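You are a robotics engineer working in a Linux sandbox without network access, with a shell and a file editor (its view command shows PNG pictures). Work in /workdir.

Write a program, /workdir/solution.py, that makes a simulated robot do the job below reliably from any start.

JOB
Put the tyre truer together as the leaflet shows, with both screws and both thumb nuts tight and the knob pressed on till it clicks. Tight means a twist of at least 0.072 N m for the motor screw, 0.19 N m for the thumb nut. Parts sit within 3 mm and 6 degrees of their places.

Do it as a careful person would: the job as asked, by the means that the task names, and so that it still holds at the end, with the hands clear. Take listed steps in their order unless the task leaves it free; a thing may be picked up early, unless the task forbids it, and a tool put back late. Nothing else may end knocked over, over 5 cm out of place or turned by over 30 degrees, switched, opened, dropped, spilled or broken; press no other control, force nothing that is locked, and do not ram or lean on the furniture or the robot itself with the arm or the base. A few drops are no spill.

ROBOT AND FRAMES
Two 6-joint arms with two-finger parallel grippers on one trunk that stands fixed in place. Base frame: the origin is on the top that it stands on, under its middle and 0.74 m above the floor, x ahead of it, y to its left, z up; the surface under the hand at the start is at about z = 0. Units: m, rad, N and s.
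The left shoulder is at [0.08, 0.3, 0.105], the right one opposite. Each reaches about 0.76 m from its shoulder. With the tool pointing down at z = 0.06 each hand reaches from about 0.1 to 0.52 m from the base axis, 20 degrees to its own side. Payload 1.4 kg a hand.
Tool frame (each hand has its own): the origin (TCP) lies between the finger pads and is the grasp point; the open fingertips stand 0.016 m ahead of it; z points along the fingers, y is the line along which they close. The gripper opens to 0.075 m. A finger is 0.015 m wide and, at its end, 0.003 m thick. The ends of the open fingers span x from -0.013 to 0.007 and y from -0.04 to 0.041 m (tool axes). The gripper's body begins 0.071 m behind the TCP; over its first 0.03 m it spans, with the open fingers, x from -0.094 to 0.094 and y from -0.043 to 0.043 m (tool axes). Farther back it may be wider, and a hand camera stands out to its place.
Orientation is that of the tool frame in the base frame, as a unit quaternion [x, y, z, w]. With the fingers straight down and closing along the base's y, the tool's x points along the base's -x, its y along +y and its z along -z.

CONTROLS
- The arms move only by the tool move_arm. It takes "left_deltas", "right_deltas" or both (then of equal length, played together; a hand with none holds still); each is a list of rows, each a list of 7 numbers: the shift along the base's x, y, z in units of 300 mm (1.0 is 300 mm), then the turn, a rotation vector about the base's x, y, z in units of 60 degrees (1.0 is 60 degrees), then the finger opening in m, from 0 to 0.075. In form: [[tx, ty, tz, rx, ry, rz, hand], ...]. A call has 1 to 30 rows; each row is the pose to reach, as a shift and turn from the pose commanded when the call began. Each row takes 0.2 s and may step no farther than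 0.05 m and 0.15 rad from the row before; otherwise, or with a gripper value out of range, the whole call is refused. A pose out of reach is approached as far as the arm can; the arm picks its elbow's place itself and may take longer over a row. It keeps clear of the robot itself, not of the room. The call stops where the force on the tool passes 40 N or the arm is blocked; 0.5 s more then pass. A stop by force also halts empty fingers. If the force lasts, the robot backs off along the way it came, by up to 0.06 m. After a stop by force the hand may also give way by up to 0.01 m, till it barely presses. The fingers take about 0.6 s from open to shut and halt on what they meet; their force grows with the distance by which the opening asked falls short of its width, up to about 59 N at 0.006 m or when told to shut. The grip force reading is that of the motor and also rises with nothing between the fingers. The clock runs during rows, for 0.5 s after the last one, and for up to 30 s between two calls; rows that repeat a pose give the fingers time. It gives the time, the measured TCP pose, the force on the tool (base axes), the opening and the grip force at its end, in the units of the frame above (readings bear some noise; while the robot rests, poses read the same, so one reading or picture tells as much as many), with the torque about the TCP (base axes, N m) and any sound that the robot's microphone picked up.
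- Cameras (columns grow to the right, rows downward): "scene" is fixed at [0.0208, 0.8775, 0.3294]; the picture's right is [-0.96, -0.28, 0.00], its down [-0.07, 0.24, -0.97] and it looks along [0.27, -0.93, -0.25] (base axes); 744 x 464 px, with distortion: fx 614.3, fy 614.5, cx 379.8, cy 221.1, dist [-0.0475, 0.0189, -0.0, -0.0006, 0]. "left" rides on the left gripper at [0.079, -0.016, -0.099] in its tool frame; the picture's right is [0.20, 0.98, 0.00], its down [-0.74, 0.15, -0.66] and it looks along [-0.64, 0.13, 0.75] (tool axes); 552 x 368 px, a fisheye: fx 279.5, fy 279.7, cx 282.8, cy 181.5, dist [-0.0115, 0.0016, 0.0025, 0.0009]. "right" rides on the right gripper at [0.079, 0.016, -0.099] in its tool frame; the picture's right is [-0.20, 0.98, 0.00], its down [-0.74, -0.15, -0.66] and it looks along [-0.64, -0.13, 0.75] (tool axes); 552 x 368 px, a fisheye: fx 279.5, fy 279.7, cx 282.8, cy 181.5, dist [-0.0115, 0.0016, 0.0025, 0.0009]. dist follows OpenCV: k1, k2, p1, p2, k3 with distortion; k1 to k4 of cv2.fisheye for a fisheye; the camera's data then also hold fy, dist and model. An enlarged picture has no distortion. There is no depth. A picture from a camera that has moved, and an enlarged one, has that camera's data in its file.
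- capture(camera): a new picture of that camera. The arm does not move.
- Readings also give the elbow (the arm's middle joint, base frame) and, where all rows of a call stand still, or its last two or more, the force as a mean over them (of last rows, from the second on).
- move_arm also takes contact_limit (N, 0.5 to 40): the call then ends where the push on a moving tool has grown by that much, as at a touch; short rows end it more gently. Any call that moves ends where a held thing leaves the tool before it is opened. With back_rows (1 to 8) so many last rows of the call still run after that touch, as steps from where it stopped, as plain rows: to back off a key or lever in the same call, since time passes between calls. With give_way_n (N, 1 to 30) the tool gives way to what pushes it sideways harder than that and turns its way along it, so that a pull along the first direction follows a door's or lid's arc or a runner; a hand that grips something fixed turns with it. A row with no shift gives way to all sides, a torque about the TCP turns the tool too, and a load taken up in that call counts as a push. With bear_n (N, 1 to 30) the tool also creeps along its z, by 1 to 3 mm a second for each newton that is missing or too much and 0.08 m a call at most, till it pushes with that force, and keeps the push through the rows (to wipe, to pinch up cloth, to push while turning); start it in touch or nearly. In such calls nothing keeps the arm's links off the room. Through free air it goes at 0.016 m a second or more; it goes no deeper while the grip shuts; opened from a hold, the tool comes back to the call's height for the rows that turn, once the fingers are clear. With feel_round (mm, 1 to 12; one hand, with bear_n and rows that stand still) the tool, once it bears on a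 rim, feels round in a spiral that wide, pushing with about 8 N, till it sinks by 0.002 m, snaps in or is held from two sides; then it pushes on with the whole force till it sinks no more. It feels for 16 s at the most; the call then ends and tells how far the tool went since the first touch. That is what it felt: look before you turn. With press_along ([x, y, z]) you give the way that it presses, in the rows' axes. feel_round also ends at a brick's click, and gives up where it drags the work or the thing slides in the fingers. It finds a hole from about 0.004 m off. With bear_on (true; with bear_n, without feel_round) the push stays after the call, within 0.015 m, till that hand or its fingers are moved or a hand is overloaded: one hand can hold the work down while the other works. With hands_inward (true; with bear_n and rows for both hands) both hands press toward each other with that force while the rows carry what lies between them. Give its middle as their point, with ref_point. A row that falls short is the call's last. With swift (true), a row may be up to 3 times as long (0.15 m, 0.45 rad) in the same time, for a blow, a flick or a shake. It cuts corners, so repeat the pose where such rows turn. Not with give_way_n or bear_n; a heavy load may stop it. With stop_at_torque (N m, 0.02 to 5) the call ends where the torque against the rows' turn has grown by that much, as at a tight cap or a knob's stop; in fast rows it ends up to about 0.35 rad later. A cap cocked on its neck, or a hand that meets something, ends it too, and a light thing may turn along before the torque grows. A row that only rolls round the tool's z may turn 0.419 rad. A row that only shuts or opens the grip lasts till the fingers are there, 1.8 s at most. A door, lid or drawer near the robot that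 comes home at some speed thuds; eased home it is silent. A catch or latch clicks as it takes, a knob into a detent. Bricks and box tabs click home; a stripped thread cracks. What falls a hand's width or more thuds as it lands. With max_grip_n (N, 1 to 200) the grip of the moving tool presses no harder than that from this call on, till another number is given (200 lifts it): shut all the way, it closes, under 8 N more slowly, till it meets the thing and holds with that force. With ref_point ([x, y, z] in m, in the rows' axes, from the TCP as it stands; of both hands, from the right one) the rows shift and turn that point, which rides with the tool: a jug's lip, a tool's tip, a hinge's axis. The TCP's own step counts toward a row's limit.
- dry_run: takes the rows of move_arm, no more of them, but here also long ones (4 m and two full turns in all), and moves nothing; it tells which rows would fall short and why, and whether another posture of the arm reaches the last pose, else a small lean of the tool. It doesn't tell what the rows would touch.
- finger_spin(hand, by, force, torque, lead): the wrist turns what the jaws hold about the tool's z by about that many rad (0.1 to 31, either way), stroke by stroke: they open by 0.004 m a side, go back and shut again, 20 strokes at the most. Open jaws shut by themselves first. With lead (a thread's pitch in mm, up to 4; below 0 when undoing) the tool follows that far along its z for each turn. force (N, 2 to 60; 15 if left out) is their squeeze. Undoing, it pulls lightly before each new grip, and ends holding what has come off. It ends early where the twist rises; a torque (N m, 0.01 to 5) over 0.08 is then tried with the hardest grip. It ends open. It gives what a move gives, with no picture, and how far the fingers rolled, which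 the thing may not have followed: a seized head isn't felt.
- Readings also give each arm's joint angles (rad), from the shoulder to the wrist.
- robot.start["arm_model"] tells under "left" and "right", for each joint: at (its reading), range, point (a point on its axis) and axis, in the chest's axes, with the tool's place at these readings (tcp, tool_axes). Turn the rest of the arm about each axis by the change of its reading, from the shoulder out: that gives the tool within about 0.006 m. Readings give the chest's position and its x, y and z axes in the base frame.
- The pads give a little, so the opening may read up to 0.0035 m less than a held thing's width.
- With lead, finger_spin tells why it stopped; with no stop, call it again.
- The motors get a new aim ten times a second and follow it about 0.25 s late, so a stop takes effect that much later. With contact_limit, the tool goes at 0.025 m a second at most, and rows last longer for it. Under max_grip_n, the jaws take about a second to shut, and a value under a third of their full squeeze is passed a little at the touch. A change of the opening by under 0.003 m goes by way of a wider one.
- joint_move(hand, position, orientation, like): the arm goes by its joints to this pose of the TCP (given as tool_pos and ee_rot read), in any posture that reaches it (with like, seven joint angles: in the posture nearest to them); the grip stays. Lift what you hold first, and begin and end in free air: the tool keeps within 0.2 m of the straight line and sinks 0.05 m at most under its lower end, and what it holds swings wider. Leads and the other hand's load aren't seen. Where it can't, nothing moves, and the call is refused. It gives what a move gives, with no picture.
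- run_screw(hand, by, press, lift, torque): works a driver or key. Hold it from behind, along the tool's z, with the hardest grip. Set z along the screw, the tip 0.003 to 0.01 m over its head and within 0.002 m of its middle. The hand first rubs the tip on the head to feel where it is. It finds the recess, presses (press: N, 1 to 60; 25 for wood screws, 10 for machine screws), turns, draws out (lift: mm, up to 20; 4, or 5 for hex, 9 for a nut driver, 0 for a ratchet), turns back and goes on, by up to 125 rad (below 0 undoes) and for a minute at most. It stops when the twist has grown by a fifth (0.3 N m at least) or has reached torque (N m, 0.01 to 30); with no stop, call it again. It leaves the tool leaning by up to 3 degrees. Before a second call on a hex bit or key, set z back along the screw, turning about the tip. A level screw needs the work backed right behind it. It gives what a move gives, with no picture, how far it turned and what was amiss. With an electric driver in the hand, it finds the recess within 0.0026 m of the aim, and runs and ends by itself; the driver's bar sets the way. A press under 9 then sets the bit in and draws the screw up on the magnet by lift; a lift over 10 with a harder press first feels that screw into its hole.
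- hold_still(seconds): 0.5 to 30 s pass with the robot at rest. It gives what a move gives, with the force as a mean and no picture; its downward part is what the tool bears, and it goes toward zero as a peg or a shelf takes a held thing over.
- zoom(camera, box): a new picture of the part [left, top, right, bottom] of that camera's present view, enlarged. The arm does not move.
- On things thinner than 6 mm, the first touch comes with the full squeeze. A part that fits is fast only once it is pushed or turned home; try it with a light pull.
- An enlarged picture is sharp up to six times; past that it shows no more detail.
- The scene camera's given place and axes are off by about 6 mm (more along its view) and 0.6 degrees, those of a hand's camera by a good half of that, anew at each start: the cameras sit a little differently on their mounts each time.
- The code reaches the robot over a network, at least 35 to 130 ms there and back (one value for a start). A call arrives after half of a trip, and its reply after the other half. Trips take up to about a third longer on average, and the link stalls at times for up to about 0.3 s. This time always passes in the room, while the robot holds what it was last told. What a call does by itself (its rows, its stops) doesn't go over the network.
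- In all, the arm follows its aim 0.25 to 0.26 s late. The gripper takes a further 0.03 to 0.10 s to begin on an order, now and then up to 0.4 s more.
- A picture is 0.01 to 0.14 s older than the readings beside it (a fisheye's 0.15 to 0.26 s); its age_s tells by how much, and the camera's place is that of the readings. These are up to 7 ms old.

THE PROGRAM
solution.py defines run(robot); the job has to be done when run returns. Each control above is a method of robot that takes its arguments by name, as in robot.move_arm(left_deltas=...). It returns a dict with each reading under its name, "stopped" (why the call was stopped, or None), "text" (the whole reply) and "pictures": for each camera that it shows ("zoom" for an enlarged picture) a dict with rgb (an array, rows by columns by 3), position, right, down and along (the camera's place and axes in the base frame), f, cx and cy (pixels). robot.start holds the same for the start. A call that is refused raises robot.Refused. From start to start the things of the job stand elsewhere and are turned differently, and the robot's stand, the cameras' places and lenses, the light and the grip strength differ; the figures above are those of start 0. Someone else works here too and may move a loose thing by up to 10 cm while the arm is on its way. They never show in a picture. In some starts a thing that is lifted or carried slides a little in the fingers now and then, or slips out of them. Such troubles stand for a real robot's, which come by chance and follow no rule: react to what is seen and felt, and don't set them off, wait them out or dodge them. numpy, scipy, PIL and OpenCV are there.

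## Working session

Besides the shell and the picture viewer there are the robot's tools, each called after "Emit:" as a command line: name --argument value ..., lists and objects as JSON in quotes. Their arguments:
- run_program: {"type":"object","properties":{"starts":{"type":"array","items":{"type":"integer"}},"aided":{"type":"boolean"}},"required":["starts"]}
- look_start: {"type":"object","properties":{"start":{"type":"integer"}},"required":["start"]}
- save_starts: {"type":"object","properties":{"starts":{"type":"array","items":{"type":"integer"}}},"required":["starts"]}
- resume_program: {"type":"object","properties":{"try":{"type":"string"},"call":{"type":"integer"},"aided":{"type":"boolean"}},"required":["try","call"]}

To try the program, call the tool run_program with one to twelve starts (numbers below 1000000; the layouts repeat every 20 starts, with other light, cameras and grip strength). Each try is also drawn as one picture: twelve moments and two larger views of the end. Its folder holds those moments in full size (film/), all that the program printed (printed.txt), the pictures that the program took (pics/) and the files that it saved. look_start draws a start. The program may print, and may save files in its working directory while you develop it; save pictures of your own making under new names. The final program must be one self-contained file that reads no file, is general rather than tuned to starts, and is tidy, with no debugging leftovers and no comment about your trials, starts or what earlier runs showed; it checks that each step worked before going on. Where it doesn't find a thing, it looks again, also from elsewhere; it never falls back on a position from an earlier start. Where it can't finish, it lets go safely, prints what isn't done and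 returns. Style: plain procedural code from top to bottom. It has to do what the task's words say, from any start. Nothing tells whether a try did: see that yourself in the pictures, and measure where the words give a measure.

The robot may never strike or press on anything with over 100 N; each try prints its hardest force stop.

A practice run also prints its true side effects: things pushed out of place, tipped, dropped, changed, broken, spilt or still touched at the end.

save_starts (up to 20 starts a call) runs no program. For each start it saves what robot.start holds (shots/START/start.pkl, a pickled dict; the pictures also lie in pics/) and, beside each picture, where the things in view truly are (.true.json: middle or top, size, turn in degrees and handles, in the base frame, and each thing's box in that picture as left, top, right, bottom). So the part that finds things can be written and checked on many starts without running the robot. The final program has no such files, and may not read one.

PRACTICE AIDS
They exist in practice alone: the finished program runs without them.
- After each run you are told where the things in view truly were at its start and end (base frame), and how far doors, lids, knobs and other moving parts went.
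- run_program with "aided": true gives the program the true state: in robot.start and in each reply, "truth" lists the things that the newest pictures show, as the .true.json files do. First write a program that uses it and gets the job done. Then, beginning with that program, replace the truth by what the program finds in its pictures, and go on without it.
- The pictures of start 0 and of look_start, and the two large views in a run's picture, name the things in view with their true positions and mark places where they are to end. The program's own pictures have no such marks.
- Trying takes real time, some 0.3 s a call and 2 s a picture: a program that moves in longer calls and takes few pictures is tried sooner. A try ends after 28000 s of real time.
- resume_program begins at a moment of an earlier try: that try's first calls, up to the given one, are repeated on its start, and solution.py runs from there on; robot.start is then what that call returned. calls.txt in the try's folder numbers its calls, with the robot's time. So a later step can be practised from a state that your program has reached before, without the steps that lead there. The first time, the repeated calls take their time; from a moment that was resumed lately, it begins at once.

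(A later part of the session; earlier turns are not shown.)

```bash
cd /workdir; cat mod/e_find.py mod/f_plan.py
```

```text
# ---------------------------------------------------------------- finding the parts

# Log of red over green, of blue over green and of brightness, each against the mat's; then their spreads.
LOOKS = {'mat': (0.02, 0.01, -0.05, 0.09, 0.05, 0.45), 'wood': (0.69, -0.05, 0.05, 0.055, 0.05, 0.4),
         'metal': (0.48, 0.19, 0.15, 0.08, 0.07, 0.45), 'dark': (0.44, 0.21, -0.95, 0.14, 0.08, 0.4),
         'brass': (0.6, -0.27, -0.05, 0.07, 0.08, 0.6), 'yellow': (0.65, -0.65, 0.25, 0.08, 0.15, 0.4),
         'orange': (0.88, -0.29, -0.1, 0.06, 0.07, 0.4), 'red': (1.55, 0.1, -0.9, 0.25, 0.12, 0.7)}
SHADES = [*LOOKS, 'other', 'covered']
ALIKE = [{'metal', 'dark'}, {'brass', 'yellow'}, {'brass', 'metal'}]
BODY = [box(-94, 9, -62, 62, -108, -55), box(-94, -25, -50, 50, -170, -108)]


def credit(expected, seen):
    """What a pixel says for a spot of a part; 'mat' stands for the ground round it."""
    if seen in ('mat', 'wood'):
        return 1.0 if expected == 'mat' else -1.0
    return 0.0 if seen == 'covered' else 1.0 if seen == expected else 0.3 if {seen, expected} in ALIKE else -0.3


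CREDIT = np.array([[credit(expected, seen) for seen in SHADES] for expected in SHADES], np.float32)


def own_hand(pic):
    """Where the picture shows its own gripper."""
    img = np.zeros(pic['rgb'].shape[:2], np.uint8)
    paint(img, pic, pic['fingers'] + BODY, tool_of(pic), 1, 0.003)
    return img > 0


def shades(pic):
    """Each pixel's place in SHADES."""
    if 'shades' not in pic:
        f, covered = np.log(cv2.GaussianBlur(pic['rgb'].astype(np.float32), (0, 0), 0.6) + 6), own_hand(pic)
        green = (mat_mask(pic) > 0) & ~covered
        if green.sum() > 3000 or 'green' not in arms[pic['hand']]:
            arms[pic['hand']]['green'] = np.median(f[green | ~green.any()][::7], 0)
        f -= arms[pic['hand']]['green']
        channels, least = (f[..., 0] - f[..., 1], f[..., 2] - f[..., 1], f[..., 1]), np.full(covered.shape, 14, np.float32)
        pic['shades'] = np.full(covered.shape, SHADES.index('other'), np.uint8)
        for i, look in enumerate(LOOKS.values()):
            d = sum(((c - mean) / spread) ** 2 for c, mean, spread in zip(channels, look[:3], look[3:]))
            pic['shades'][d < least], least = i, np.minimum(d, least)
        covered[[0, -1]] = covered[:, [0, -1]] = True
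        pic['shades'][covered] = SHADES.index('covered')
    return pic['shades']


def board_centre(pics):
    """The crossing of the grid about which the board's outline holds the most mat."""
    corner, size = np.array([-0.1, -0.85]), (90, 170)
    votes = sum(top_view(p, ((mat_mask(p) - 0.3) * ~own_hand(p)).astype(np.float32), p['T'], corner, size, 0.01) for p in pics)
    spots = corner + 0.01 * np.stack(np.indices(size), -1)
    centres = mat['origin'] + GRID * np.array([(i, j) for i in range(3, 12) for j in range(-6, 7)])
    return max(centres, key=lambda c: np.clip(votes, -0.5, 1)[(np.abs(spots - c) < BOARD - 0.005).all(-1)].sum())


def off_board(P):
    return (np.abs(P[..., :2] - world['board'][:2, 3]) - BOARD).max(-1)


def ground(P):
    return MAT_Z if world['board'] is None else np.where(off_board(P) < 0, MAT_Z, 0.0)


def assembly():
    return MODEL['bed'] + [solid for kind, at in world['fitted'] for solid in moved(MODEL[kind], at)]


def model_of(kind):
    return assembly() if kind == 'bed' else MODEL[kind]


def scene(without=None):
    """Everything that is known to stand about, as models with their poses."""
    m = mat['errors'][-3:]
    fixed = [(FEET, pose(rz(m[2]), [m[0], m[1], 0])), (FIXTURES, world['board']), (assembly(), world['bed'])]
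    loose = [(MODEL[part['kind']], part['pose']) for part in world['loose'] if part is not without]
    return [(model, O) for model, O in fixed + loose if O is not None]


def standing(model, R):
    """The model turned by R, with its middle over the origin and its lowest point at z = 0."""
    P = span(model) @ R.T
    return pose(R, -np.r_[(P.min(0) + P.max(0))[:2] / 2, P[:, 2].min()])


def template(model, rest):
    """Spots on the top of a resting model and round it, the look of each, and their spacing."""
    P = apply(rest, span(model))
    cell = np.sqrt(np.prod(np.ptp(P[:, :2], axis=0)) / 110)
    half = (P[:, :2].max(0) / cell).astype(int) + 4
    spots = (np.stack(np.indices(2 * half + 1), -1) - half).reshape(-1, 2) * cell
    eye = np.array([0, 0, 3.0])
    D = np.c_[spots, np.zeros(len(spots))] - eye
    depth = np.array([entry(s, apply(inv(rest), eye), D @ rest[:3, :3], -0.3 * MM) for s in model])
    hit = np.isfinite(depth.min(0))
    top = eye + D[hit] * depth.min(0)[hit, None]
    looks = [model[i]['look'] for i in depth.argmin(0)[hit]]
    apart = norm(spots[:, None] - top[:, :2])
    ring = np.nonzero(np.abs(apart.min(1) - 1.5 * MM - 1.5 * cell) < 0.5 * cell)[0]
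    P = np.vstack([top, np.c_[spots[ring], top[apart[ring].argmin(1), 2]]])
    return P, np.array([SHADES.index(look if look in LOOKS else 'other') for look in looks + ['mat'] * len(ring)]), cell


def view_weight(pic, P):
    """How well the picture shows these places from above."""
    v = pic['T'][:3, 3] - P
    steep = v[..., 2] / norm(v)
    shown = inside(pic, project(pic, apply(inv(pic['T']), P)), 0) & (steep > 0.45)
    return shown * steep ** 3 * np.minimum(pic['f'] / norm(v) / 1200, 2)


def agreement(views, P, table, R, places):
    """Mean credit of the spots P, turned by R, at each of many places."""
    total, seen = np.zeros(len(places)), np.full(len(places), 0.05 * len(P))
    for pic, shade in views:
        w = view_weight(pic, places)
        k = np.nonzero(w)[0]
        if len(k):
            C = inv(pic['T']).astype(np.float32)
            Q = apply(C, places[k]).astype(np.float32)[:, None] + (P @ (C[:3, :3] @ R).T).astype(np.float32)
            scale = np.float32(pic['f']) / np.maximum(Q[..., 2], np.float32(MM))
            u, v = [np.clip(Q[..., i] * scale + np.float32(c + 0.5), 0, shade.shape[1 - i] - 1).astype(np.int32)
                    for i, c in enumerate((pic['cx'], pic['cy']))]
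            found = shade[v, u]
            total[k] += w[k] * table[np.arange(len(P)), found].sum(1)
            shown = (found != SHADES.index('covered')).mean(1)
            seen[k] += w[k] * len(P) * np.sqrt(shown)
    return total / seen


def uncovered(pics, others):
    """The pictures' shades, without the things that are known already."""
    views = [(pic, shades(pic).copy()) for pic in pics]
    for pic, shade in views:
        for model, O in others:
            paint(shade, pic, model, O, SHADES.index('covered'), 0.002)
    return views


def lattice(low, high, step):
    return np.stack(np.meshgrid(*[np.arange(a, b + 1e-9, step) for a, b in zip(low, high)]), -1).reshape(-1, 2)


def guesses(model, rest, views, low, high, count):
    """The likeliest poses of a model that rests in this way within an area."""
    P, looks, cell = template(model, rest)
    table, step = CREDIT[looks], max(cell, 0.002)
    is_round = all(s['kind'] == 'hole' or (s['kind'] == 'rod' and s['axis'] == 2) for s in model) and abs(rest[2, 2]) > 0.9
    places = lattice(low, high, step)
    places = np.c_[places, ground(places)]
    middle = P[norm(P[:, :2]).argmin()][None]
    places = places[agreement(views, middle, np.where(CREDIT[:1] > 0, -1, CREDIT[:1] < 0), np.eye(3), places) > 0.2]
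    yaws = np.zeros(1) if is_round else np.arange(30) * np.pi / 15
    if not len(places):
        return []
    score, found = np.array([agreement(views, P[::2], table[::2], rz(yaw), places) for yaw in yaws]), []
    while len(found) < count and score.max() > 0.05:
        i, k = np.unravel_index(score.argmax(), score.shape)
        score[np.ix_(np.cos(yaws - yaws[i]) > 0.5, norm(places - places[k]) < 4 * step)] = -1
        near = lattice(places[k, :2] - step, places[k, :2] + step, step / 3)
        near, turns = np.c_[near, ground(near)], yaws[i] + (yaws[:1] if is_round else np.linspace(-0.15, 0.15, 7))
        fine = np.array([agreement(views, P, table, rz(yaw), near) for yaw in turns])
        i, k = np.unravel_index(fine.argmax(), fine.shape)
        found.append((fine.max(), pose(rz(turns[i]), near[k]) @ rest))
    return found


def shell(model, gap=0.003):
    """Points all over a model's surface."""
    P = []
    for solid in [s for s in model if s['kind'] in ('box', 'rod')]:
        C = corners(solid)
        if solid['kind'] == 'box':
            steps = [np.linspace(a, b, int((b - a) / gap) + 2) for a, b in zip(solid['lo'], solid['hi'])]
            Q = np.stack(np.meshgrid(*steps), -1).reshape(-1, 3)
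            P.append(Q[distance(solid, Q) > -1e-6])
        else:
            P += [C[:16] + u * (C[16:] - C[:16]) for u in np.linspace(0, 1, int(np.ptp(solid['a']) / gap) + 2)]
            P += [(end + end.mean(0)) / 2 for end in (C[:16], C[16:])]
    return np.vstack(P)


def grounded(model, O):
    """The pose moved up or down until the model touches the ground."""
    P = apply(O, shell(model))
    return shifted(O, UP * (ground(P) - P[:, 2]).max())


def obstacles(others):
    """The solids of these things, and the bounds of each in the outer axes."""
    solids = [(solid, inv(O), apply(O, corners(solid))) for model, O in others for solid in model if len(corners(solid))]
    return [s[:2] for s in solids], np.array([s[2].min(0) for s in solids]), np.array([s[2].max(0) for s in solids])


def room(P, near, most=0.02):
    """The least distance from the points to the obstacles, where that is under most."""
    solids, low, high = near
    apart = np.maximum(low - P.max(0), P.min(0) - high).max(1)
    for i in np.argsort(apart):
        if apart[i] < most:
            most = min(most, distance(solids[i][0], apply(solids[i][1], P)).min())
    return most


def lies_flat(kind, O, others):
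    """Whether nothing can be holding the part aslant: no board's edge and no other thing."""
    P = apply(O, shell(MODEL[kind]))
    edge = off_board(P)
    return kind != 'spindle' and (edge.max() < -0.002 or edge.min() > 0.002) and room(P, obstacles(others)) > 0.003


def best_views(pics, p, count):
    """Copies of the pictures that show a place best."""
    def worth(pic):
        u, v = np.clip(project(pic, apply(inv(pic['T']), p)), 0, np.array(pic['rgb'].shape[1::-1]) - 1).astype(int)
        return view_weight(pic, p) * (shades(pic)[v, u] != SHADES.index('covered'))
    return [dict(pic) for pic in sorted(pics, key=worth)[::-1][:count] if worth(pic) > 0]


def untwisted(kind, O, like):
    """A round part's pose, turned about its own axis to lie nearest to another."""
    if kind not in ROUND:
        return O
    axis = O[:3, :3] @ ROUND[kind][1]
    return swung(O, apply(O, ROUND[kind][0]), axis * (offset(like, O)[3:] @ axis))


def refit_bed(pics, O, others):
    """The bed's pose from its edges where it is only roughly known, and the share of them that fit."""
    tries = [nudge(O, np.r_[d, 0, 0, 0, a]) for d in lattice([-0.015] * 2, [0.015] * 2, 0.0015) for a in np.linspace(-0.1, 0.1, 11)]
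    O = search_edges(pics, assembly(), tries, others, 3 * MM, 1.5)
    return fit_edges(pics, assembly(), O, [0.004, 0.004, 0, 0, 0, 0.05], np.geomspace(3, 0.4, 9), others, 2 * MM)


def refit(kind, pics, O, others, either_way=True):
    """A lying part's pose from its edges, and the share of them that fit."""
    if kind == 'bed':
        return refit_bed(pics, O, others)
    model = MODEL[kind]
    gap = np.ptp(span(model), axis=0).max() / 40
    reaches, spread = np.geomspace(1.5 + 2.5 * gap / MM, 0.5, 15 if gap > MM else 6), [0.004, 0.004, 0, 0, 0, 0.15]
    if gap < MM:
        O = search_edges(pics, model, [shifted(O, [*d, 0]) for d in lattice([-0.004] * 2, [0.004] * 2, 0.0004)], others, gap, 0.3)
        reaches, spread[5] = reaches[2:], spread[5] * (abs(O[2, 2]) < 0.7)
    starts = [O, swung(O, apply(O, span(model).mean(0)), UP * np.pi)][:1 + (kind == 'clamp' and either_way)]
    if not lies_flat(kind, O, others):
        spread, middle = [0.004, 0.004, 0.002, 0.1, 0.1, spread[5]], apply(O, span(model).mean(0))
        leans = np.arange(0, 0.75 if gap < MM else 0.3, 0.14) if abs(off_board(middle)) < 20 * gap and tilt(O) < 0.03 else [0]
        starts = [grounded(model, swung(T, middle, [0, -a, 0])) if a else T for T in starts for a in leans]
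    found, share = max((fit_edges(pics, model, T, spread, reaches, others, gap) for T in starts), key=lambda fit: fit[1])
    return untwisted(kind, found, O), share


def find(kind, R, pics, low, high, others):
    """The pose of a part that rests as R turns it within an area, and how sure that is."""
    model, views, best = model_of(kind), uncovered(pics, others), (None, 0.0)
    found = guesses(model, standing(model, R), views, low, high, 4)
    for score, O in [g for g in found if g[0] > max(found, key=lambda g: g[0])[0] - 0.15]:
        O, share = refit(kind, best_views(pics, apply(O, span(model).mean(0)), 4), O, others)
        if room(apply(O, shell(model)), obstacles(others)) > -0.003:
            best = max(best, (O, (score + share) / 2), key=lambda b: b[1])
            DBG.append((kind, score, share))  # dev
    return best
DBG = []  # dev


# ---------------------------------------------------------------- choosing grasps

LEANS = (0, 0.15, -0.15, 0.3, -0.3, 0.45, 0.6)
ALL_ROUND = np.arange(24) * np.pi / 12
ALONG, ACROSS = (0, np.pi), (np.pi / 2, -np.pi / 2)


def pinch(at, yaw, lean, depth, aside=0.0):
    """Tool pose in a part's axes at which the fingertips reach depth past the point at (all in mm)."""
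    return hand_pose(np.array(at) * MM, yaw, lean, yaw) @ pose(p=np.array([-aside, 0, depth - 15.5]) * MM)


def grasp(width, at, depth, yaws, leans, cost=0.0, aside=0.0, use='fit'):
    """Tool poses that the part's symmetry makes one and the same grasp.

    use: to 'fit' the part, to 'raise' it when it has fallen over, or to 'shift' it as it lies.
    """
    poses = [pinch(at, yaw, lean, depth, aside) for yaw in yaws for lean in leans]
    return dict(width=width * MM, cost=cost, use=use, poses=poses)


GRASPS = {
    'knob': [grasp(22, (0, 0, 11), 5, ALL_ROUND, [lean]) for lean in LEANS],
    'motor': [grasp(53.3, (-14.65, -29, 26), 5.6, [yaw], [lean]) for yaw in ACROSS for lean in LEANS]
    + [grasp(28, (-12, -29, 26), 5, [yaw], [lean], 0.5) for yaw in ALONG for lean in LEANS],
    'screw': [grasp(9, (0, 0, 12.3), 3.3, ALL_ROUND, [lean]) for lean in LEANS]
    + [grasp(9, (0, 0, 12.3), 1.4, ALL_ROUND, [lean], 0, -3 * np.sign(lean), 'raise') for lean in (0.74, 0.8, -0.58, -0.64)]
    + [grasp(9, (0, 0, 12.3), 2.2, ALL_ROUND, [lean], 0, 0, 'shift') for lean in (1.37, -1.37)]
    + [grasp(9, (0, 0, 12.3), 1.6, ALL_ROUND, [-1.05], 0, 2.5, 'shift')]
    + [grasp(9, (0, 0, 12.3), 1.6, ALL_ROUND, [1.69], 0, 2.5, 'shift')],
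    'spindle': [grasp(6.4, (0, 0, 15.8), -5, ACROSS, LEANS)]
    + [grasp(31.6, (0, 0, 15.8), 4, ALONG, [lean], 1.0) for lean in LEANS],
    'clamp': [grasp(25, (x, 0, 15.4), 3, [yaw], [lean], abs(x) / 60) for x in (0, -12, 12) for yaw in ALONG for lean in LEANS],
    'nut': [grasp(24.6, (0, 0, 10), 4, ALL_ROUND, [lean]) for lean in LEANS]
    + [grasp(24.6, (0, 0, 10), 3, ALL_ROUND, [lean], 0, 0, 'raise') for lean in (0.75, 0.45, -0.45, -0.6)],
    'block': [grasp(18.8, (x, 0, 35.5), 3, [yaw], [lean], abs(x) / 60) for x in (0, -15, 15) for yaw in ALONG for lean in LEANS],
}
# Heights over a part's seat (mm) at which it meets its pins and at which it is let go, and how far the jaws open then.
FIT = {'knob': (9.8, 0, 10), 'motor': (11, 0, 10), 'screw': (10.8, 5.7, 5), 'spindle': (8.6, 0, 8), 'clamp': (26.2, 4.2, 6),
       'nut': (7, 5.7, 12), 'block': (11, 5, 3)}


def finger_points(stations, gap):
    """Points on the outside of the finger on the side of +y, closed."""
    z, *sizes = np.array(FINGER[::-1]).T
    P = []
    for level in stations:
        x0, x1, thick = [np.interp(level, z, size) for size in sizes]
        P += [(x, y, level) for x in np.linspace(x0, x1, int((x1 - x0) / gap) + 2)
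              for y in (0, thick * np.interp(x, (x0, x0 + 0.5 * (x1 - x0)), (0.6, 1)))]
    return np.array(P) * MM


FINGER_POINTS = [finger_points(np.linspace(16.5, -9, 11), 2.5), finger_points(np.linspace(-14, -50, 8), 6)]
# The gripper's body, the wrist, and the camera on its stalk.
BODY_POINTS = [shell([box(-94, 9, -45, 45, -101, -55)], 0.012), shell([rod(2, (-44, 0), -250, -101, 48)], 0.03),
               shell([box(9, 98, -36, 36, -135, -82)], 0.015)]


def hand_points(opening):
    return [np.vstack([(P + [0, opening / 2, 0]) * [1, s, 1] for s in (-1, 1)]) for P in FINGER_POINTS] + BODY_POINTS


def clearance(clouds, T, near, most=0.008):
    """The least distance to the obstacles and the least height over the ground of points that ride on the tool."""
    height = np.inf
    for P in [apply(T, cloud) for cloud in clouds]:
        most, height = room(P, near, most), min(height, (P[:, 2] - ground(P)).min())
    return most, height


def effort(hand, T, opening, lift, near):
    """How awkward it is to work at the pose T and up to lift over it; inf where that can't be done."""
    free = spare(hand, T)
    free = min(free, spare(hand, shifted(T, UP * lift + 0.003 * outward(hand, T)))) if free > 0.04 else free
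    if free < 0.04:
        return np.inf
    clouds = hand_points(opening)
    clear, height = clearance(clouds, T, near)
    if clear < 0.7 * MM or height < MM:
        return np.inf
    clear = min(clear, clearance(clouds[:2], shifted(T, UP * 0.012), near)[0], clearance(clouds[1:], T, near)[1])
    return (3 * (1 - clear / 0.008) ** 2 + max(0, 1 - free / 0.2) ** 2 + 2 * np.arccos(min(-T[2, 2], 1)) ** 2
            + (norm(T[:2, 3] - shoulder(hand)[:2]) / 0.52) ** 6)


def in_sight(hand, T, kind, O):
    """Whether the hand's camera, with the tool at T, sees most of the top of a part at O past the things on the bed."""
    P = span(MODEL[kind])
    top = apply(O, P[P[:, 2] > P[:, 2].max() - 0.1 * MM])
    return hidden(assembly(), world['bed'], (T @ arms[hand]['mount'])[:3, 3], top, 2 * MM).mean() < 0.3


def grasp_effort(hand, kind, O, G, opening, lift, near):
    cost = effort(hand, O @ G, opening, lift, near)
    return cost + (cost < np.inf and kind == 'screw' and not in_sight(hand, O @ G, kind, O))


def ways(kind, *uses):
    return [(hand, i) for hand in SIDE for i, entry in enumerate(GRASPS[kind]) if entry['use'] in uses]


def options(kind, O, slack, lift, near, among):
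    """For each hand and grasp that can hold the part at O: the least effort, its tool pose in the part's axes, the opening."""
    found = {}
    for hand, i in among:
        entry = GRASPS[kind][i]
        for extra, cost in slack:
            opening, cost = min(entry['width'] + extra, OPEN), cost + entry['cost'] + world['failed'].count((kind, hand, i))
            best = min([(grasp_effort(hand, kind, O, G, opening, lift, near) + cost, G, opening) for G in entry['poses']],
                       key=lambda option: option[0])
            if best[0] < found.get((hand, i), [np.inf])[0]:
                found[hand, i] = best
            if best[0] < 1.5:
                break
    return found


TO_TAKE = ((0.016, 0), (0.011, 0.3), (0.007, 1.0))


def resting_places(kind, R, yaws, near):
    """Poses on the mat with room for a part that is turned by R and then by the yaws: a list for each of a few spots."""
    rest, centre = standing(MODEL[kind], R), world['board'][:2, 3]
    P = apply(rest, shell(MODEL[kind], 0.008))
    slim, radius = np.abs(P[:, :2]).max(0).min() + 0.008, norm(P[:, :2]).max()
    spots = [(room(np.array([[*p, MAT_Z + 0.003]]), near, radius + 0.045), *p)
             for p in lattice(centre - BOARD + slim, centre + BOARD - slim, 0.0125)]
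    chosen = []
    for _, x, y in sorted((abs(x - 0.27) + 0.3 * abs(y) - 6 * clear, x, y) for clear, x, y in spots if clear > slim):
        if len(chosen) < 7 and all(np.hypot(x - p[0], y - p[1]) > 0.08 for p in chosen):
            chosen.append((x, y))
            poses = [pose(rz(yaw), [x, y, MAT_Z]) @ rest for yaw in yaws]
            yield [S for S in poses if room(apply(S, P), near) > 0.008 and off_board(apply(S, P)).max() < -0.003]


def handiest(found):
    return dict(sorted(found.items(), key=lambda item: item[1][0])[:8])


def by_way_of_mat(kind, R, takes, onward, near):
    """The best route that puts a part down, turned by R, where one of the onward grasps can take it; a cost comes first."""
    best, floor = (np.inf,), min(t[0] for t in takes.values()) + 2 * min(p[0] for p in onward.values())
    yaws = [0] if kind in ('knob', 'screw', 'nut') and R[2, 2] == 1 else ALL_ROUND[::2]
    for places in resting_places(kind, R, yaws, near):
        for S in places:
            again = options(kind, S, TO_TAKE[:1], 0.025, near, onward)
            downs = options(kind, S, TO_TAKE[1:2], 0.025, near, takes) if again else {}
            for key in downs:
                cost = takes[key][0] + downs[key][0] + min(again[k][0] + 2 * onward[k][0] for k in again)
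                if cost < best[0]:
                    best = cost, *key, takes[key], downs[key], S
        if best[0] < floor + 1.5:
            break
    return best


def plan(part, seat):
    """The next carry toward a seat: the hand, its grasp, how it takes the part, how it lets go, and where if not there."""
    kind, O, near = part['kind'], part['pose'], obstacles(scene(part))
    mouth, release, slack = np.array(FIT[kind]) * MM
    takes = options(kind, O, TO_TAKE, 0.025, near, ways(kind, 'fit', *['raise'] * int(tilt(O) > 0.3)))
    puts = options(kind, shifted(seat, UP * release), [(slack, 0)], mouth - release + 0.012, near, ways(kind, 'fit'))
    routes = [(takes[key][0] + 2 * puts[key][0], *key, takes[key], puts[key], None) for key in takes if key in puts]
    best, detour = min(routes, key=lambda route: route[0], default=(np.inf,)), 5 if kind == 'screw' else 1.5
    if takes and puts and best[0] > min(t[0] for t in takes.values()) + 2 * min(p[0] for p in puts.values()) + detour + 0.5:
        route = by_way_of_mat(kind, np.eye(3), handiest(takes), handiest(puts), near)
        best = route if route[0] + detour < best[0] else best
    if best[0] == np.inf and kind in FALLEN and tilt(O) > 1:
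        takes = options(kind, O, TO_TAKE, 0.025, near, ways(kind, 'shift'))
        if takes:
            best = by_way_of_mat(kind, FALLEN[kind], takes, dict.fromkeys(ways(kind, 'raise'), (0.5,)), near)
    if best[0] == np.inf:
        raise Trouble(f'no hand can bring the {kind} to its place')
    return best[1:]


# Turning by strokes: the height on the seated part down to which the fingers reach, how far aside on the pads its axis
# lies, the opening and the lift for going back (all in mm), and the leans to choose from.
STROKE = {'screw': (11, 2, 13.5, 9, (0.1, 0.18, 0.26)), 'nut': (5, -3, 40, 0, (0, 0.1, 0.2, 0.3, 0.4))}


def plan_strokes(kind, seat, near):
    """The hand, the tool's pose in the seat's axes at the start of a clockwise stroke, and the stroke's angle."""
    level, aside, opening, lift, leans = STROKE[kind]
    shut, wide, step, best = hand_points(GRASPS[kind][0]['width']), hand_points(opening * MM), np.pi / 24, (0, None)
    for hand in SIDE:
        for lean in leans:
            G = pinch((0, 0, 0), 0, lean, 1, aside)
            G = shifted(G, UP * (level * MM - apply(G, shut[0])[:, 2].min()))
            poses = [shifted(seat @ pose(rz(-i * step)) @ G, UP * 0.002) for i in range(48)]
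            passes = [min(spare(hand, T), spare(hand, shifted(T, UP * (lift + FIT[kind][1]) * MM + 0.003 * outward(hand, T)))) > 0.05
                      and min(clearance(shut, T, near)[0], clearance(wide, shifted(T, UP * lift * MM), near)[0]) > 0.5 * MM
                      for T in poses] * 2
            ends = [ok and clearance(wide, T, near)[0] > 0 for ok, T in zip(passes, poses)] * 2
            sees = [ok and in_sight(hand, T, kind, seat) for ok, T in zip(passes, poses)] * 2
            for first, n in [(first, n) for first in range(48) for n in range(4, 27)]:
                worth = n * (1 - 0.6 * lean) * max(sees[first], 0.9 * sees[first + n])
                if worth > best[0] and ends[first] and ends[first + n] and all(passes[first:first + n]):
                    best = worth, (hand, pose(rz(-first * step)) @ G, n * step)
    return best[1]
```

```bash
cd /workdir; cat mod/g_move.py; sed -n 1,260p mod/h_work.py
```

```text
# ---------------------------------------------------------------- getting about

def raised(hand, T, z):
    """T lifted to the height z and tipped outward as little as the arm needs."""
    tries = (pose(turn(-lean * sideways(hand, T)) @ T[:3, :3], [*T[:2, 3], z]) for lean in np.arange(0, 1.2, 0.03))
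    best = (-np.inf, T)
    for lifted in tries:
        best = max(best, (spare(hand, lifted), lifted), key=lambda b: b[0])
        if best[0] > 0.03:
            break
    if best[0] < -0.03:
        raise Trouble('a pose is out of reach')
    return best[1]


def column(hand, T, z):
    """Poses straight up from T to the height z."""
    n = int(max(z - T[2, 3], 0) / 0.015 + 0.9)
    return [T] + [raised(hand, T, T[2, 3] + (z - T[2, 3]) * (i + 1) / n) for i in range(n)]


def past_shoulder(hand, T):
    """T moved outward as far as it takes for the hand's camera to pass its own shoulder."""
    camera = (T @ arms[hand]['mount'])[:3, 3]
    return shifted(T, outward(hand, T) * max(0.125 - norm((camera - shoulder(hand))[:2]), 0))


def bulk(hand, jaws):
    """Points on the hand and on what it holds, in the tool's axes."""
    load = arms[hand]['load']
    if load:
        return hand_points(load['width']) + [apply(load['held'], shell(MODEL[load['part']['kind']]))]
    return hand_points(jaws)


def surroundings(hand):
    load = arms[hand]['load']
    return obstacles(scene(load['part'] if load else None))


def travel(hand, B, jaws=None, least=0.0):
    """Go up as far as the things on the way ask for, across by the joints, and down to the true pose B."""
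    arm, A = arms[hand], tool_pose(hand)
    clouds, near = bulk(hand, max(arm['jaws'], jaws or 0)), surroundings(hand)
    if norm((A - B)[:2, 3]) > 0.04:
        least = max(least, 0.06 + max(T[2, 3] - apply(T, np.vstack(clouds))[:, 2].min() for T in (A, B)))
    for z in [*np.arange(max(min(A[2, 3], B[2, 3]), least), 0.18, 0.015), 0.18]:
        rise, fall = column(hand, A, z), column(hand, B, z)[::-1]
        a, b = read_angles(hand) if len(rise) == 1 else angles_for(hand, rise[-1]), angles_for(hand, fall[0])
        n = int(max(np.abs(b - a).max() / 0.1, norm(offset(rise[-1], fall[0])[:3]) / 0.035)) + 1
        across = [true_pose(hand, c)[0] for c in np.linspace(a, b, n + 1)[1:-1]]
        across = [past_shoulder(hand, T if T[2, 3] > z else raised(hand, T, z)) for T in across]
        if all(min(clearance(clouds, T, near, 0.015)) > 0.014 for T in [rise[-1], *across, fall[0]]):
            break
    arm['lead'] = np.zeros(6)
    first = [command(hand, T) for T in rise[1:]]
    if jaws is not None and first and not arm['load']:
        done, first = glide(hand, first), []
    done = glide(hand, first + [command(hand, T) for T in across + fall + fall[-1:]], jaws)
    say('  travel', hand, 'z', round(z, 3), 'to', B[:3, 3] * 1e3, 't', link['reply']['t'])  # dev
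    check_load(hand)
    if not done:
        raise Trouble('the arm was stopped on its way')


def holds(hand, width):
    return -0.004 < reading(hand, 'finger_gap') - width < 0.003


def check_load(hand):
    """Make sure that the fingers still hold what they took."""
    load, gap = arms[hand]['load'], float(reading(hand, 'finger_gap'))
    if load and not holds(hand, load['width']):
        say('GAP', reading(hand, 'finger_gap'), tool_pose(hand)[:3, 3] * 1e3)  # dev
        arms[hand]['load'] = dict(load, width=gap + MM) if gap > 0.002 else None
        raise Trouble(f"the {load['part']['kind']} slipped in the fingers")


def leaning(hand, x, y, z, yaw):
    """The most upright pose at a place, mirrored for the right hand and kept over the board."""
    y = min(y, 0.46 if world['board'] is None else 0.41 + world['board'][1, 3] * SIDE[hand])
    return raised(hand, hand_pose([x, y * SIDE[hand], z], yaw * SIDE[hand]), z)


def park(hand):
    if not arms[hand]['parked']:
        travel(hand, leaning(hand, 0.25, 0.42, 0.17, 0.5))
        arms[hand]['parked'] = True


def use(hand):
    park('left' if hand == 'right' else 'right')


def hover_over(hand, T, jaws=None):
    """Travel to the lowest pose over T that is well clear of everything, and choose the side to come in from."""
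    use(hand)
    clouds, near = bulk(hand, jaws), surroundings(hand)
    lift = next(h for h in np.arange(0.012, 0.2, 0.004) if h > 0.07 or min(clearance(clouds, shifted(T, UP * h), near, 0.01)) > 0.009)
    aside = 0.004 * sideways(hand, T)
    arms[hand]['side'] = max((1, -1), key=lambda s: clearance(clouds, shifted(T, s * aside + UP * 0.012), near)[0])
    above = raised(hand, T, T[2, 3] + lift)
    travel(hand, above, jaws)
    return above


def come_down(hand, T, lift):
    """Come down to a true pose, always from the same side, so that the joints' play is taken up alike each time."""
    goal, now, s = command(hand, T), arms[hand]['aim'], arms[hand]['side']
    top, sidestep = shifted(goal, UP * lift), s * np.r_[0.005 * sideways(hand, T), 0, 0, 0.03]
    up = [shifted(now, UP * (top[2, 3] - now[2, 3]))] * 2 if now[2, 3] < top[2, 3] else [pose(top[:3, :3], np.r_[top[:2, 3], now[2, 3]])]
    heights = [*np.arange(lift, 0.011, -0.004), *np.arange(min(lift, 0.01), 0.0005, -0.002), 0, 0]
    stops = up + [nudge(top, sidestep * u) for u in (1, 1, 0.5)] + [shifted(goal, UP * z) for z in heights]
    done = glide(hand, stops, step=0.02)
    check_load(hand)
    return done


def correct(hand, T, gain):
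    """Learn from how far the tool has come to rest from T."""
    arm, error = arms[hand], offset(T, tool_pose(hand))
    limit = np.repeat([0.009, 0.05], 3)
    arm['lead'] = np.clip(arm['lead'] + gain * error, -limit, limit)
    return error


def line_up(hand, T, lift=0.008):
    arrived = come_down(hand, T, lift)
    fix(hand)
    error = correct(hand, T, 0.85 * arrived)
    say('    line up', error * 1e3)  # dev


# ---------------------------------------------------------------- looking for things

COUNT = {'motor': 1, 'block': 1, 'spindle': 1, 'clamp': 1, 'knob': 1, 'nut': 2, 'screw': 2}
# Where the left hand looks from (x, y, yaw); the right hand's are mirrored.
VIEWS = [(0.33, 0.24, -0.5), (0.44, 0.26, -0.1), (0.37, 0.35, 1.25), (0.36, 0.49, 1.3), (0.25, 0.4, 1.35), (0.28, 0.26, -1.38),
         (0.24, 0.24, -1.8), (0.24, 0.12, -1.63), (0.22, 0.02, -2.45), (0.34, 0.02, -1.7), (0.42, 0.08, -0.61)]
SURE = 0.56


def tour(hand, views, z, measure_tips=False):
    """Wide pictures from a row of places."""
    pics, tips = [], []
    for i, (x, y, yaw) in enumerate(views):
        try:
            travel(hand, leaning(hand, x, y, z, yaw), OPEN, z - 0.02)
        except Trouble:
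            continue
        pics.append(fix(hand))
        keep(pics[-1], f'{hand}{i}')  # dev
        if measure_tips and i % 3 == 0:
            tips.append(fingertip_offset(hand)[0])
    if tips:
        arms[hand]['mount'] = shifted(arms[hand]['mount'], -np.median(tips, 0))
        say('tips', np.array(tips) * 1e3)  # dev
        solve_errors()
    park(hand)
    if sum(pic['fixed'] for pic in pics) < 3:
        raise Trouble('the mat was not found')
    return [pic for pic in pics if pic['fixed']]


def first_look():
    """Measure both arms on the mat's grid, and the board's place on it."""
    for hand in SIDE:
        glide(hand, [command(hand, T) for T in column(hand, tool_pose(hand), 0.16)])
    left = tour('left', VIEWS, 0.17, True)
    world['board'] = pose(p=[*board_centre(left), MAT_Z])
    right = tour('right', VIEWS, 0.17, True)
    slip = np.r_[board_centre(left) - board_centre(right), 0]
    say('slip', slip)  # dev
    for pic in right:
        pic['T'] = shifted(pic['T'], slip)
    for taken in mat['fixes']:
        taken['camera'] = shifted(taken['camera'], slip * (taken['hand'] == 'right'))
    for _ in range(3):
        solve_errors()
    return left + right


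def work_area():
    x, y = world['board'][:2, 3]
    return np.array([0.06, max(y - 0.45, -0.6)]), np.array([x + 0.17, min(y + 0.45, 0.6)])


def spot_things(pics, least, fallen):
    """Add to the world what the pictures show of the things that are not known yet; True once all are."""
    if world['bed'] is None:
        O, sure = find('bed', np.eye(3), pics, *work_area(), scene())
        say('found bed', round(sure, 2), O is not None and O[:3, 3] * 1e3)  # dev
        if sure < least - 0.08:
            return False
        world['bed'] = O
    for kind in COUNT:
        while missing(kind):
            O, sure = max((find(kind, R, pics, *work_area(), scene()) for R in rests(kind)[:1 + fallen]), key=lambda found: found[1])
            say('found', kind, round(sure, 2), O is not None and (O[:3, 3] * 1e3, round(np.degrees(heading(O))), round(np.degrees(tilt(O)))))  # dev
            if sure < least:
                break
            world['loose'].append(dict(kind=kind, pose=O))
    return not any(map(missing, COUNT))


def missing(kind):
    return COUNT[kind] - sum(part['kind'] == kind for part in world['loose']) - sum(k == kind for k, _ in world['fitted'])


def search_all(pics, fallen=False):
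    """Find the bed and every part, looking again from other places as long as any is missing."""
    for shift in ((0.02, 0.04, 0.2), (-0.03, -0.03, -0.2)):
        if spot_things(pics, SURE, fallen) or spot_things(pics, SURE, True):
            return
        for hand in SIDE:
            use(hand)
            pics = pics[-33:] + tour(hand, np.array(VIEWS) + shift, 0.15)
    spot_things(pics, SURE - 0.1, True)
    if world['bed'] is None:
        raise Trouble('the bed was not found')


def middle_of(kind, O):
    """The middle of a part at a pose, and its radius."""
    P = span(MODEL[kind])
    middle = (P.min(0) + P.max(0)) / 2
    return apply(O, middle), norm(P - middle).max()


def close_up(hand, kind, O):
    """A wide picture and an enlarged one of where a part is expected."""
    middle, radius = middle_of(kind, O)
    return [fix(hand), look_at(hand, middle, 1.1 * radius + 0.012)]


def follow_bed(pics, others, reach=3):
    """Bring the bed's pose up to date."""
    O, share = fit_edges(pics, assembly(), world['bed'], [0.003, 0.003, 0, 0, 0, 0.03], np.geomspace(reach, 0.4, 6), others, 1.5 * MM)
    if share < 0.5:
        say('bed share', share)  # dev
        O, share = max((O, share), refit_bed(pics, world['bed'], others), key=lambda fit: fit[1])
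    if share < 0.4:
        raise Trouble('the bed is not where it was')
    say('      bed', offset(O, world['bed'])[[0, 1, 5]] * 1e3, round(share, 2))  # dev
    world['bed'] = O


# ---------------------------------------------------------------- taking and putting

def look_again(hand, part, any_way=False):
    """Bring a lying part's pose up to date; False if it is turned otherwise than it was."""
    kind, old, others = part['kind'], part['pose'], scene(part)
    pics, middle = close_up(hand, kind, old), middle_of(kind, old)[0][:2]
    O, share = refit(kind, pics[1:], old, others, any_way)
    for R in rests(kind) if any_way and kind in FALLEN else ():
        guess = find(kind, R, pics[1:], middle - 0.012, middle + 0.012, others)[0]
        other, better = (O, share) if guess is None else refit(kind, pics[1:], guess, others)
        if better > share + 0.08:
            O, share = other, better
    say('    look', kind, offset(O, old) * 1e3, round(share, 2), pics[0]['fixed'])  # dev
    keep(pics[1], 'look', (MODEL[kind], O))  # dev
    if share < 0.45:
        raise Trouble(f'the {kind} is not where it was')
    part['pose'] = O
    return norm(offset(O, old)[3:]) < 0.2


def look_in_hand(pic, load):
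    """Bring a held part's pose in the tool's axes up to date; False if it is in view and yet not found."""
    model, gap = MODEL[load['part']['kind']], middle_of(load['part']['kind'], load['held'])[1] / 25
    own, others = [dict(pic, T=arms[pic['hand']]['mount'])], [(assembly(), inv(tool_of(pic)) @ world['bed'])]
    shown, whole = [len(seen_edges(own[0], model, load['held'], things, gap)[0]) for things in (others, [])]
    if shown < 0.7 * whole:
        say('      hidden in hand', shown, whole)  # dev
        return True
    spread, reaches = [0.002, 0.001, 0.0005, 0.02, 0.05, 0.02], (2.5, 1.8, 1.3, 1, 0.7, 0.5, 0.4)
    held, share = fit_edges(own, model, load['held'], spread, reaches, others, gap, load['anchor'])
    if share < 0.6:
        step = np.clip(0.75 * gap, 0.6 * MM, 1.5 * MM)
        tries = [swung(shifted(load['held'], np.array([x, 0, z]) * step), np.array([0, 0, 0.012]), [0, pitch, 0])
                 for x in range(-8, 9) for z in range(-3, 14) for pitch in np.linspace(-0.4, 0.4, 21)]
        slid = search_edges(own, model, tries, others, gap, 0.6 * step / MM)
        slid, better = fit_edges(own, model, slid, np.add(spread, [0, 0, step, 0, 0, 0]), reaches[2:], others, gap)
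        say('      slid?', offset(slid, load['held']) * 1e3, round(share, 2), round(better, 2))  # dev
        if better > max(share + 0.12, 0.55):
            held, share, load['anchor'] = slid, better, slid
    say('      in hand', offset(held, load['anchor']) * 1e3, round(share, 2))  # dev
    keep(pic, 'hand', (model, tool_of(pic) @ held))  # dev
    if share > 0.42:
        load['held'] = held
    return share > 0.42


def take(hand, part, width, G, opening):
    """Grip a lying part with the tool at G in its axes; False if it lies otherwise than planned for."""
    kind = part['kind']
    hover_over(hand, part['pose'] @ G, opening)
    if not look_again(hand, part, True):
        return False
    top = apply(part['pose'], span(MODEL[kind]))[:, 2].max()
    lift = np.clip(top + 0.003 - apply(part['pose'] @ G, [0, 0, 0.0155])[2], 0.008, 0.016)
    line_up(hand, shifted(part['pose'] @ G, UP * (lift + 0.003)))
    for attempt in range(5):
        come_down(hand, part['pose'] @ G, lift)
        if not look_again(hand, part):
            return False
        error = correct(hand, part['pose'] @ G, 0.7)
        say('    at grasp', error * 1e3)  # dev
        if norm(error[:2]) < 0.0011 + 0.0004 * attempt and abs(error[2]) < 0.0014 + 0.0003 * attempt:
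            break
    else:
        raise Trouble(f'the fingers did not get round the {kind}')
    set_jaws(hand, 0, 5, max_grip_n=200)
    say('  gripped', kind, reading(hand, 'finger_gap') * 1e3, reading(hand, 'finger_force'))  # dev
    if not holds(hand, width):
        set_jaws(hand, opening)
        raise Trouble(f'the fingers did not grip the {kind}')
    pics = close_up(hand, kind, part['pose'])
    held = nudge(np.eye(4), offset(inv(tool_pose(hand)) @ part['pose'] @ G, np.eye(4)) * [1, 0, 1, 0, 1, 0]) @ inv(G)
    load = dict(part=part, width=width, held=held, anchor=held)
    if not look_in_hand(pics[1], load):
        set_jaws(hand, opening)
        raise Trouble(f'the {kind} does not sit well in the fingers')
    arms[hand]['load'] = dict(load, anchor=load['held'])
    return True


def let_go(hand, slack):
    arm = arms[hand]
    load, arm['load'] = arm['load'], None
    load['part']['pose'] = tool_pose(hand) @ load['held']
    set_jaws(hand, load['width'] + slack)
    glide(hand, [shifted(arm['aim'], UP * 0.012)])


def set_down(hand, S):
    """Put the held part on the mat at the pose S."""
    load = arms[hand]['load']
    kind = load['part']['kind']
    hover_over(hand, S @ inv(load['held']))
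    look_in_hand(close_up(hand, kind, tool_pose(hand) @ load['held'])[1], load)
    T = S @ inv(load['held'])
    line_up(hand, shifted(T, UP * 0.007))
    for press in (0.002, 0.004, 0.007):
        come_down(hand, shifted(T, -UP * press), 0.01)
        fix(hand)
        say('    set down', offset(T, tool_pose(hand)) * 1e3, reading(hand, 'force'))  # dev
        if tool_pose(hand)[2, 3] < T[2, 3] + 0.0007:
            break
    let_go(hand, 0.011)
    load['part']['pose'] = grounded(MODEL[kind], pose(S[:3, :3], load['part']['pose'][:3, 3]))


def study(hand, load):
    """Measure the bed and the held part afresh; the part's pose and the enlarged picture."""
    kind = load['part']['kind']
    pics = close_up(hand, kind, tool_pose(hand) @ load['held'])
    if not look_in_hand(pics[1], load):
        raise Trouble(f'the {kind} has moved in the fingers')
    follow_bed(pics, [(MODEL[kind], tool_pose(hand) @ load['held'])])
    return tool_pose(hand) @ load['held'], pics[1]


def clicked():
    return 'snap' in link['heard'] or 'click' in link['heard']


def put_in(hand, at):
    """Bring the held part on to its pins, or into its hole, and push it down to where it is let go."""
    arm = arms[hand]
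    load, kind = arm['load'], arm['load']['part']['kind']
    mouth, release, slack = np.array(FIT[kind]) * MM
    dip = min(0.006, mouth - release + 0.002)

    def tool_at(height):
        return shifted(world['bed'] @ at, UP * height) @ inv(load['held'])

    above = hover_over(hand, tool_at(mouth))
    link['heard'] = ''
    study(hand, load)
    if above[2, 3] > tool_at(mouth + 0.02)[2, 3]:
        line_up(hand, raised(hand, tool_at(mouth), above[2, 3] - 0.008))
    for _ in range(2):
        line_up(hand, tool_at(mouth + 0.005))
    study(hand, load)
    bed, usual = world['bed'], arm['lead'].copy()
    for attempt in range(24):
        seek = 0.0004 * np.sqrt(max(attempt - 3, 0)) * rz(2.4 * attempt)[:, 0]
        come_down(hand, shifted(tool_at(mouth - dip), seek), dip + 0.007)
        O, pic = study(hand, load)
        rim = shifted(world['bed'] @ at, UP * mouth)
```

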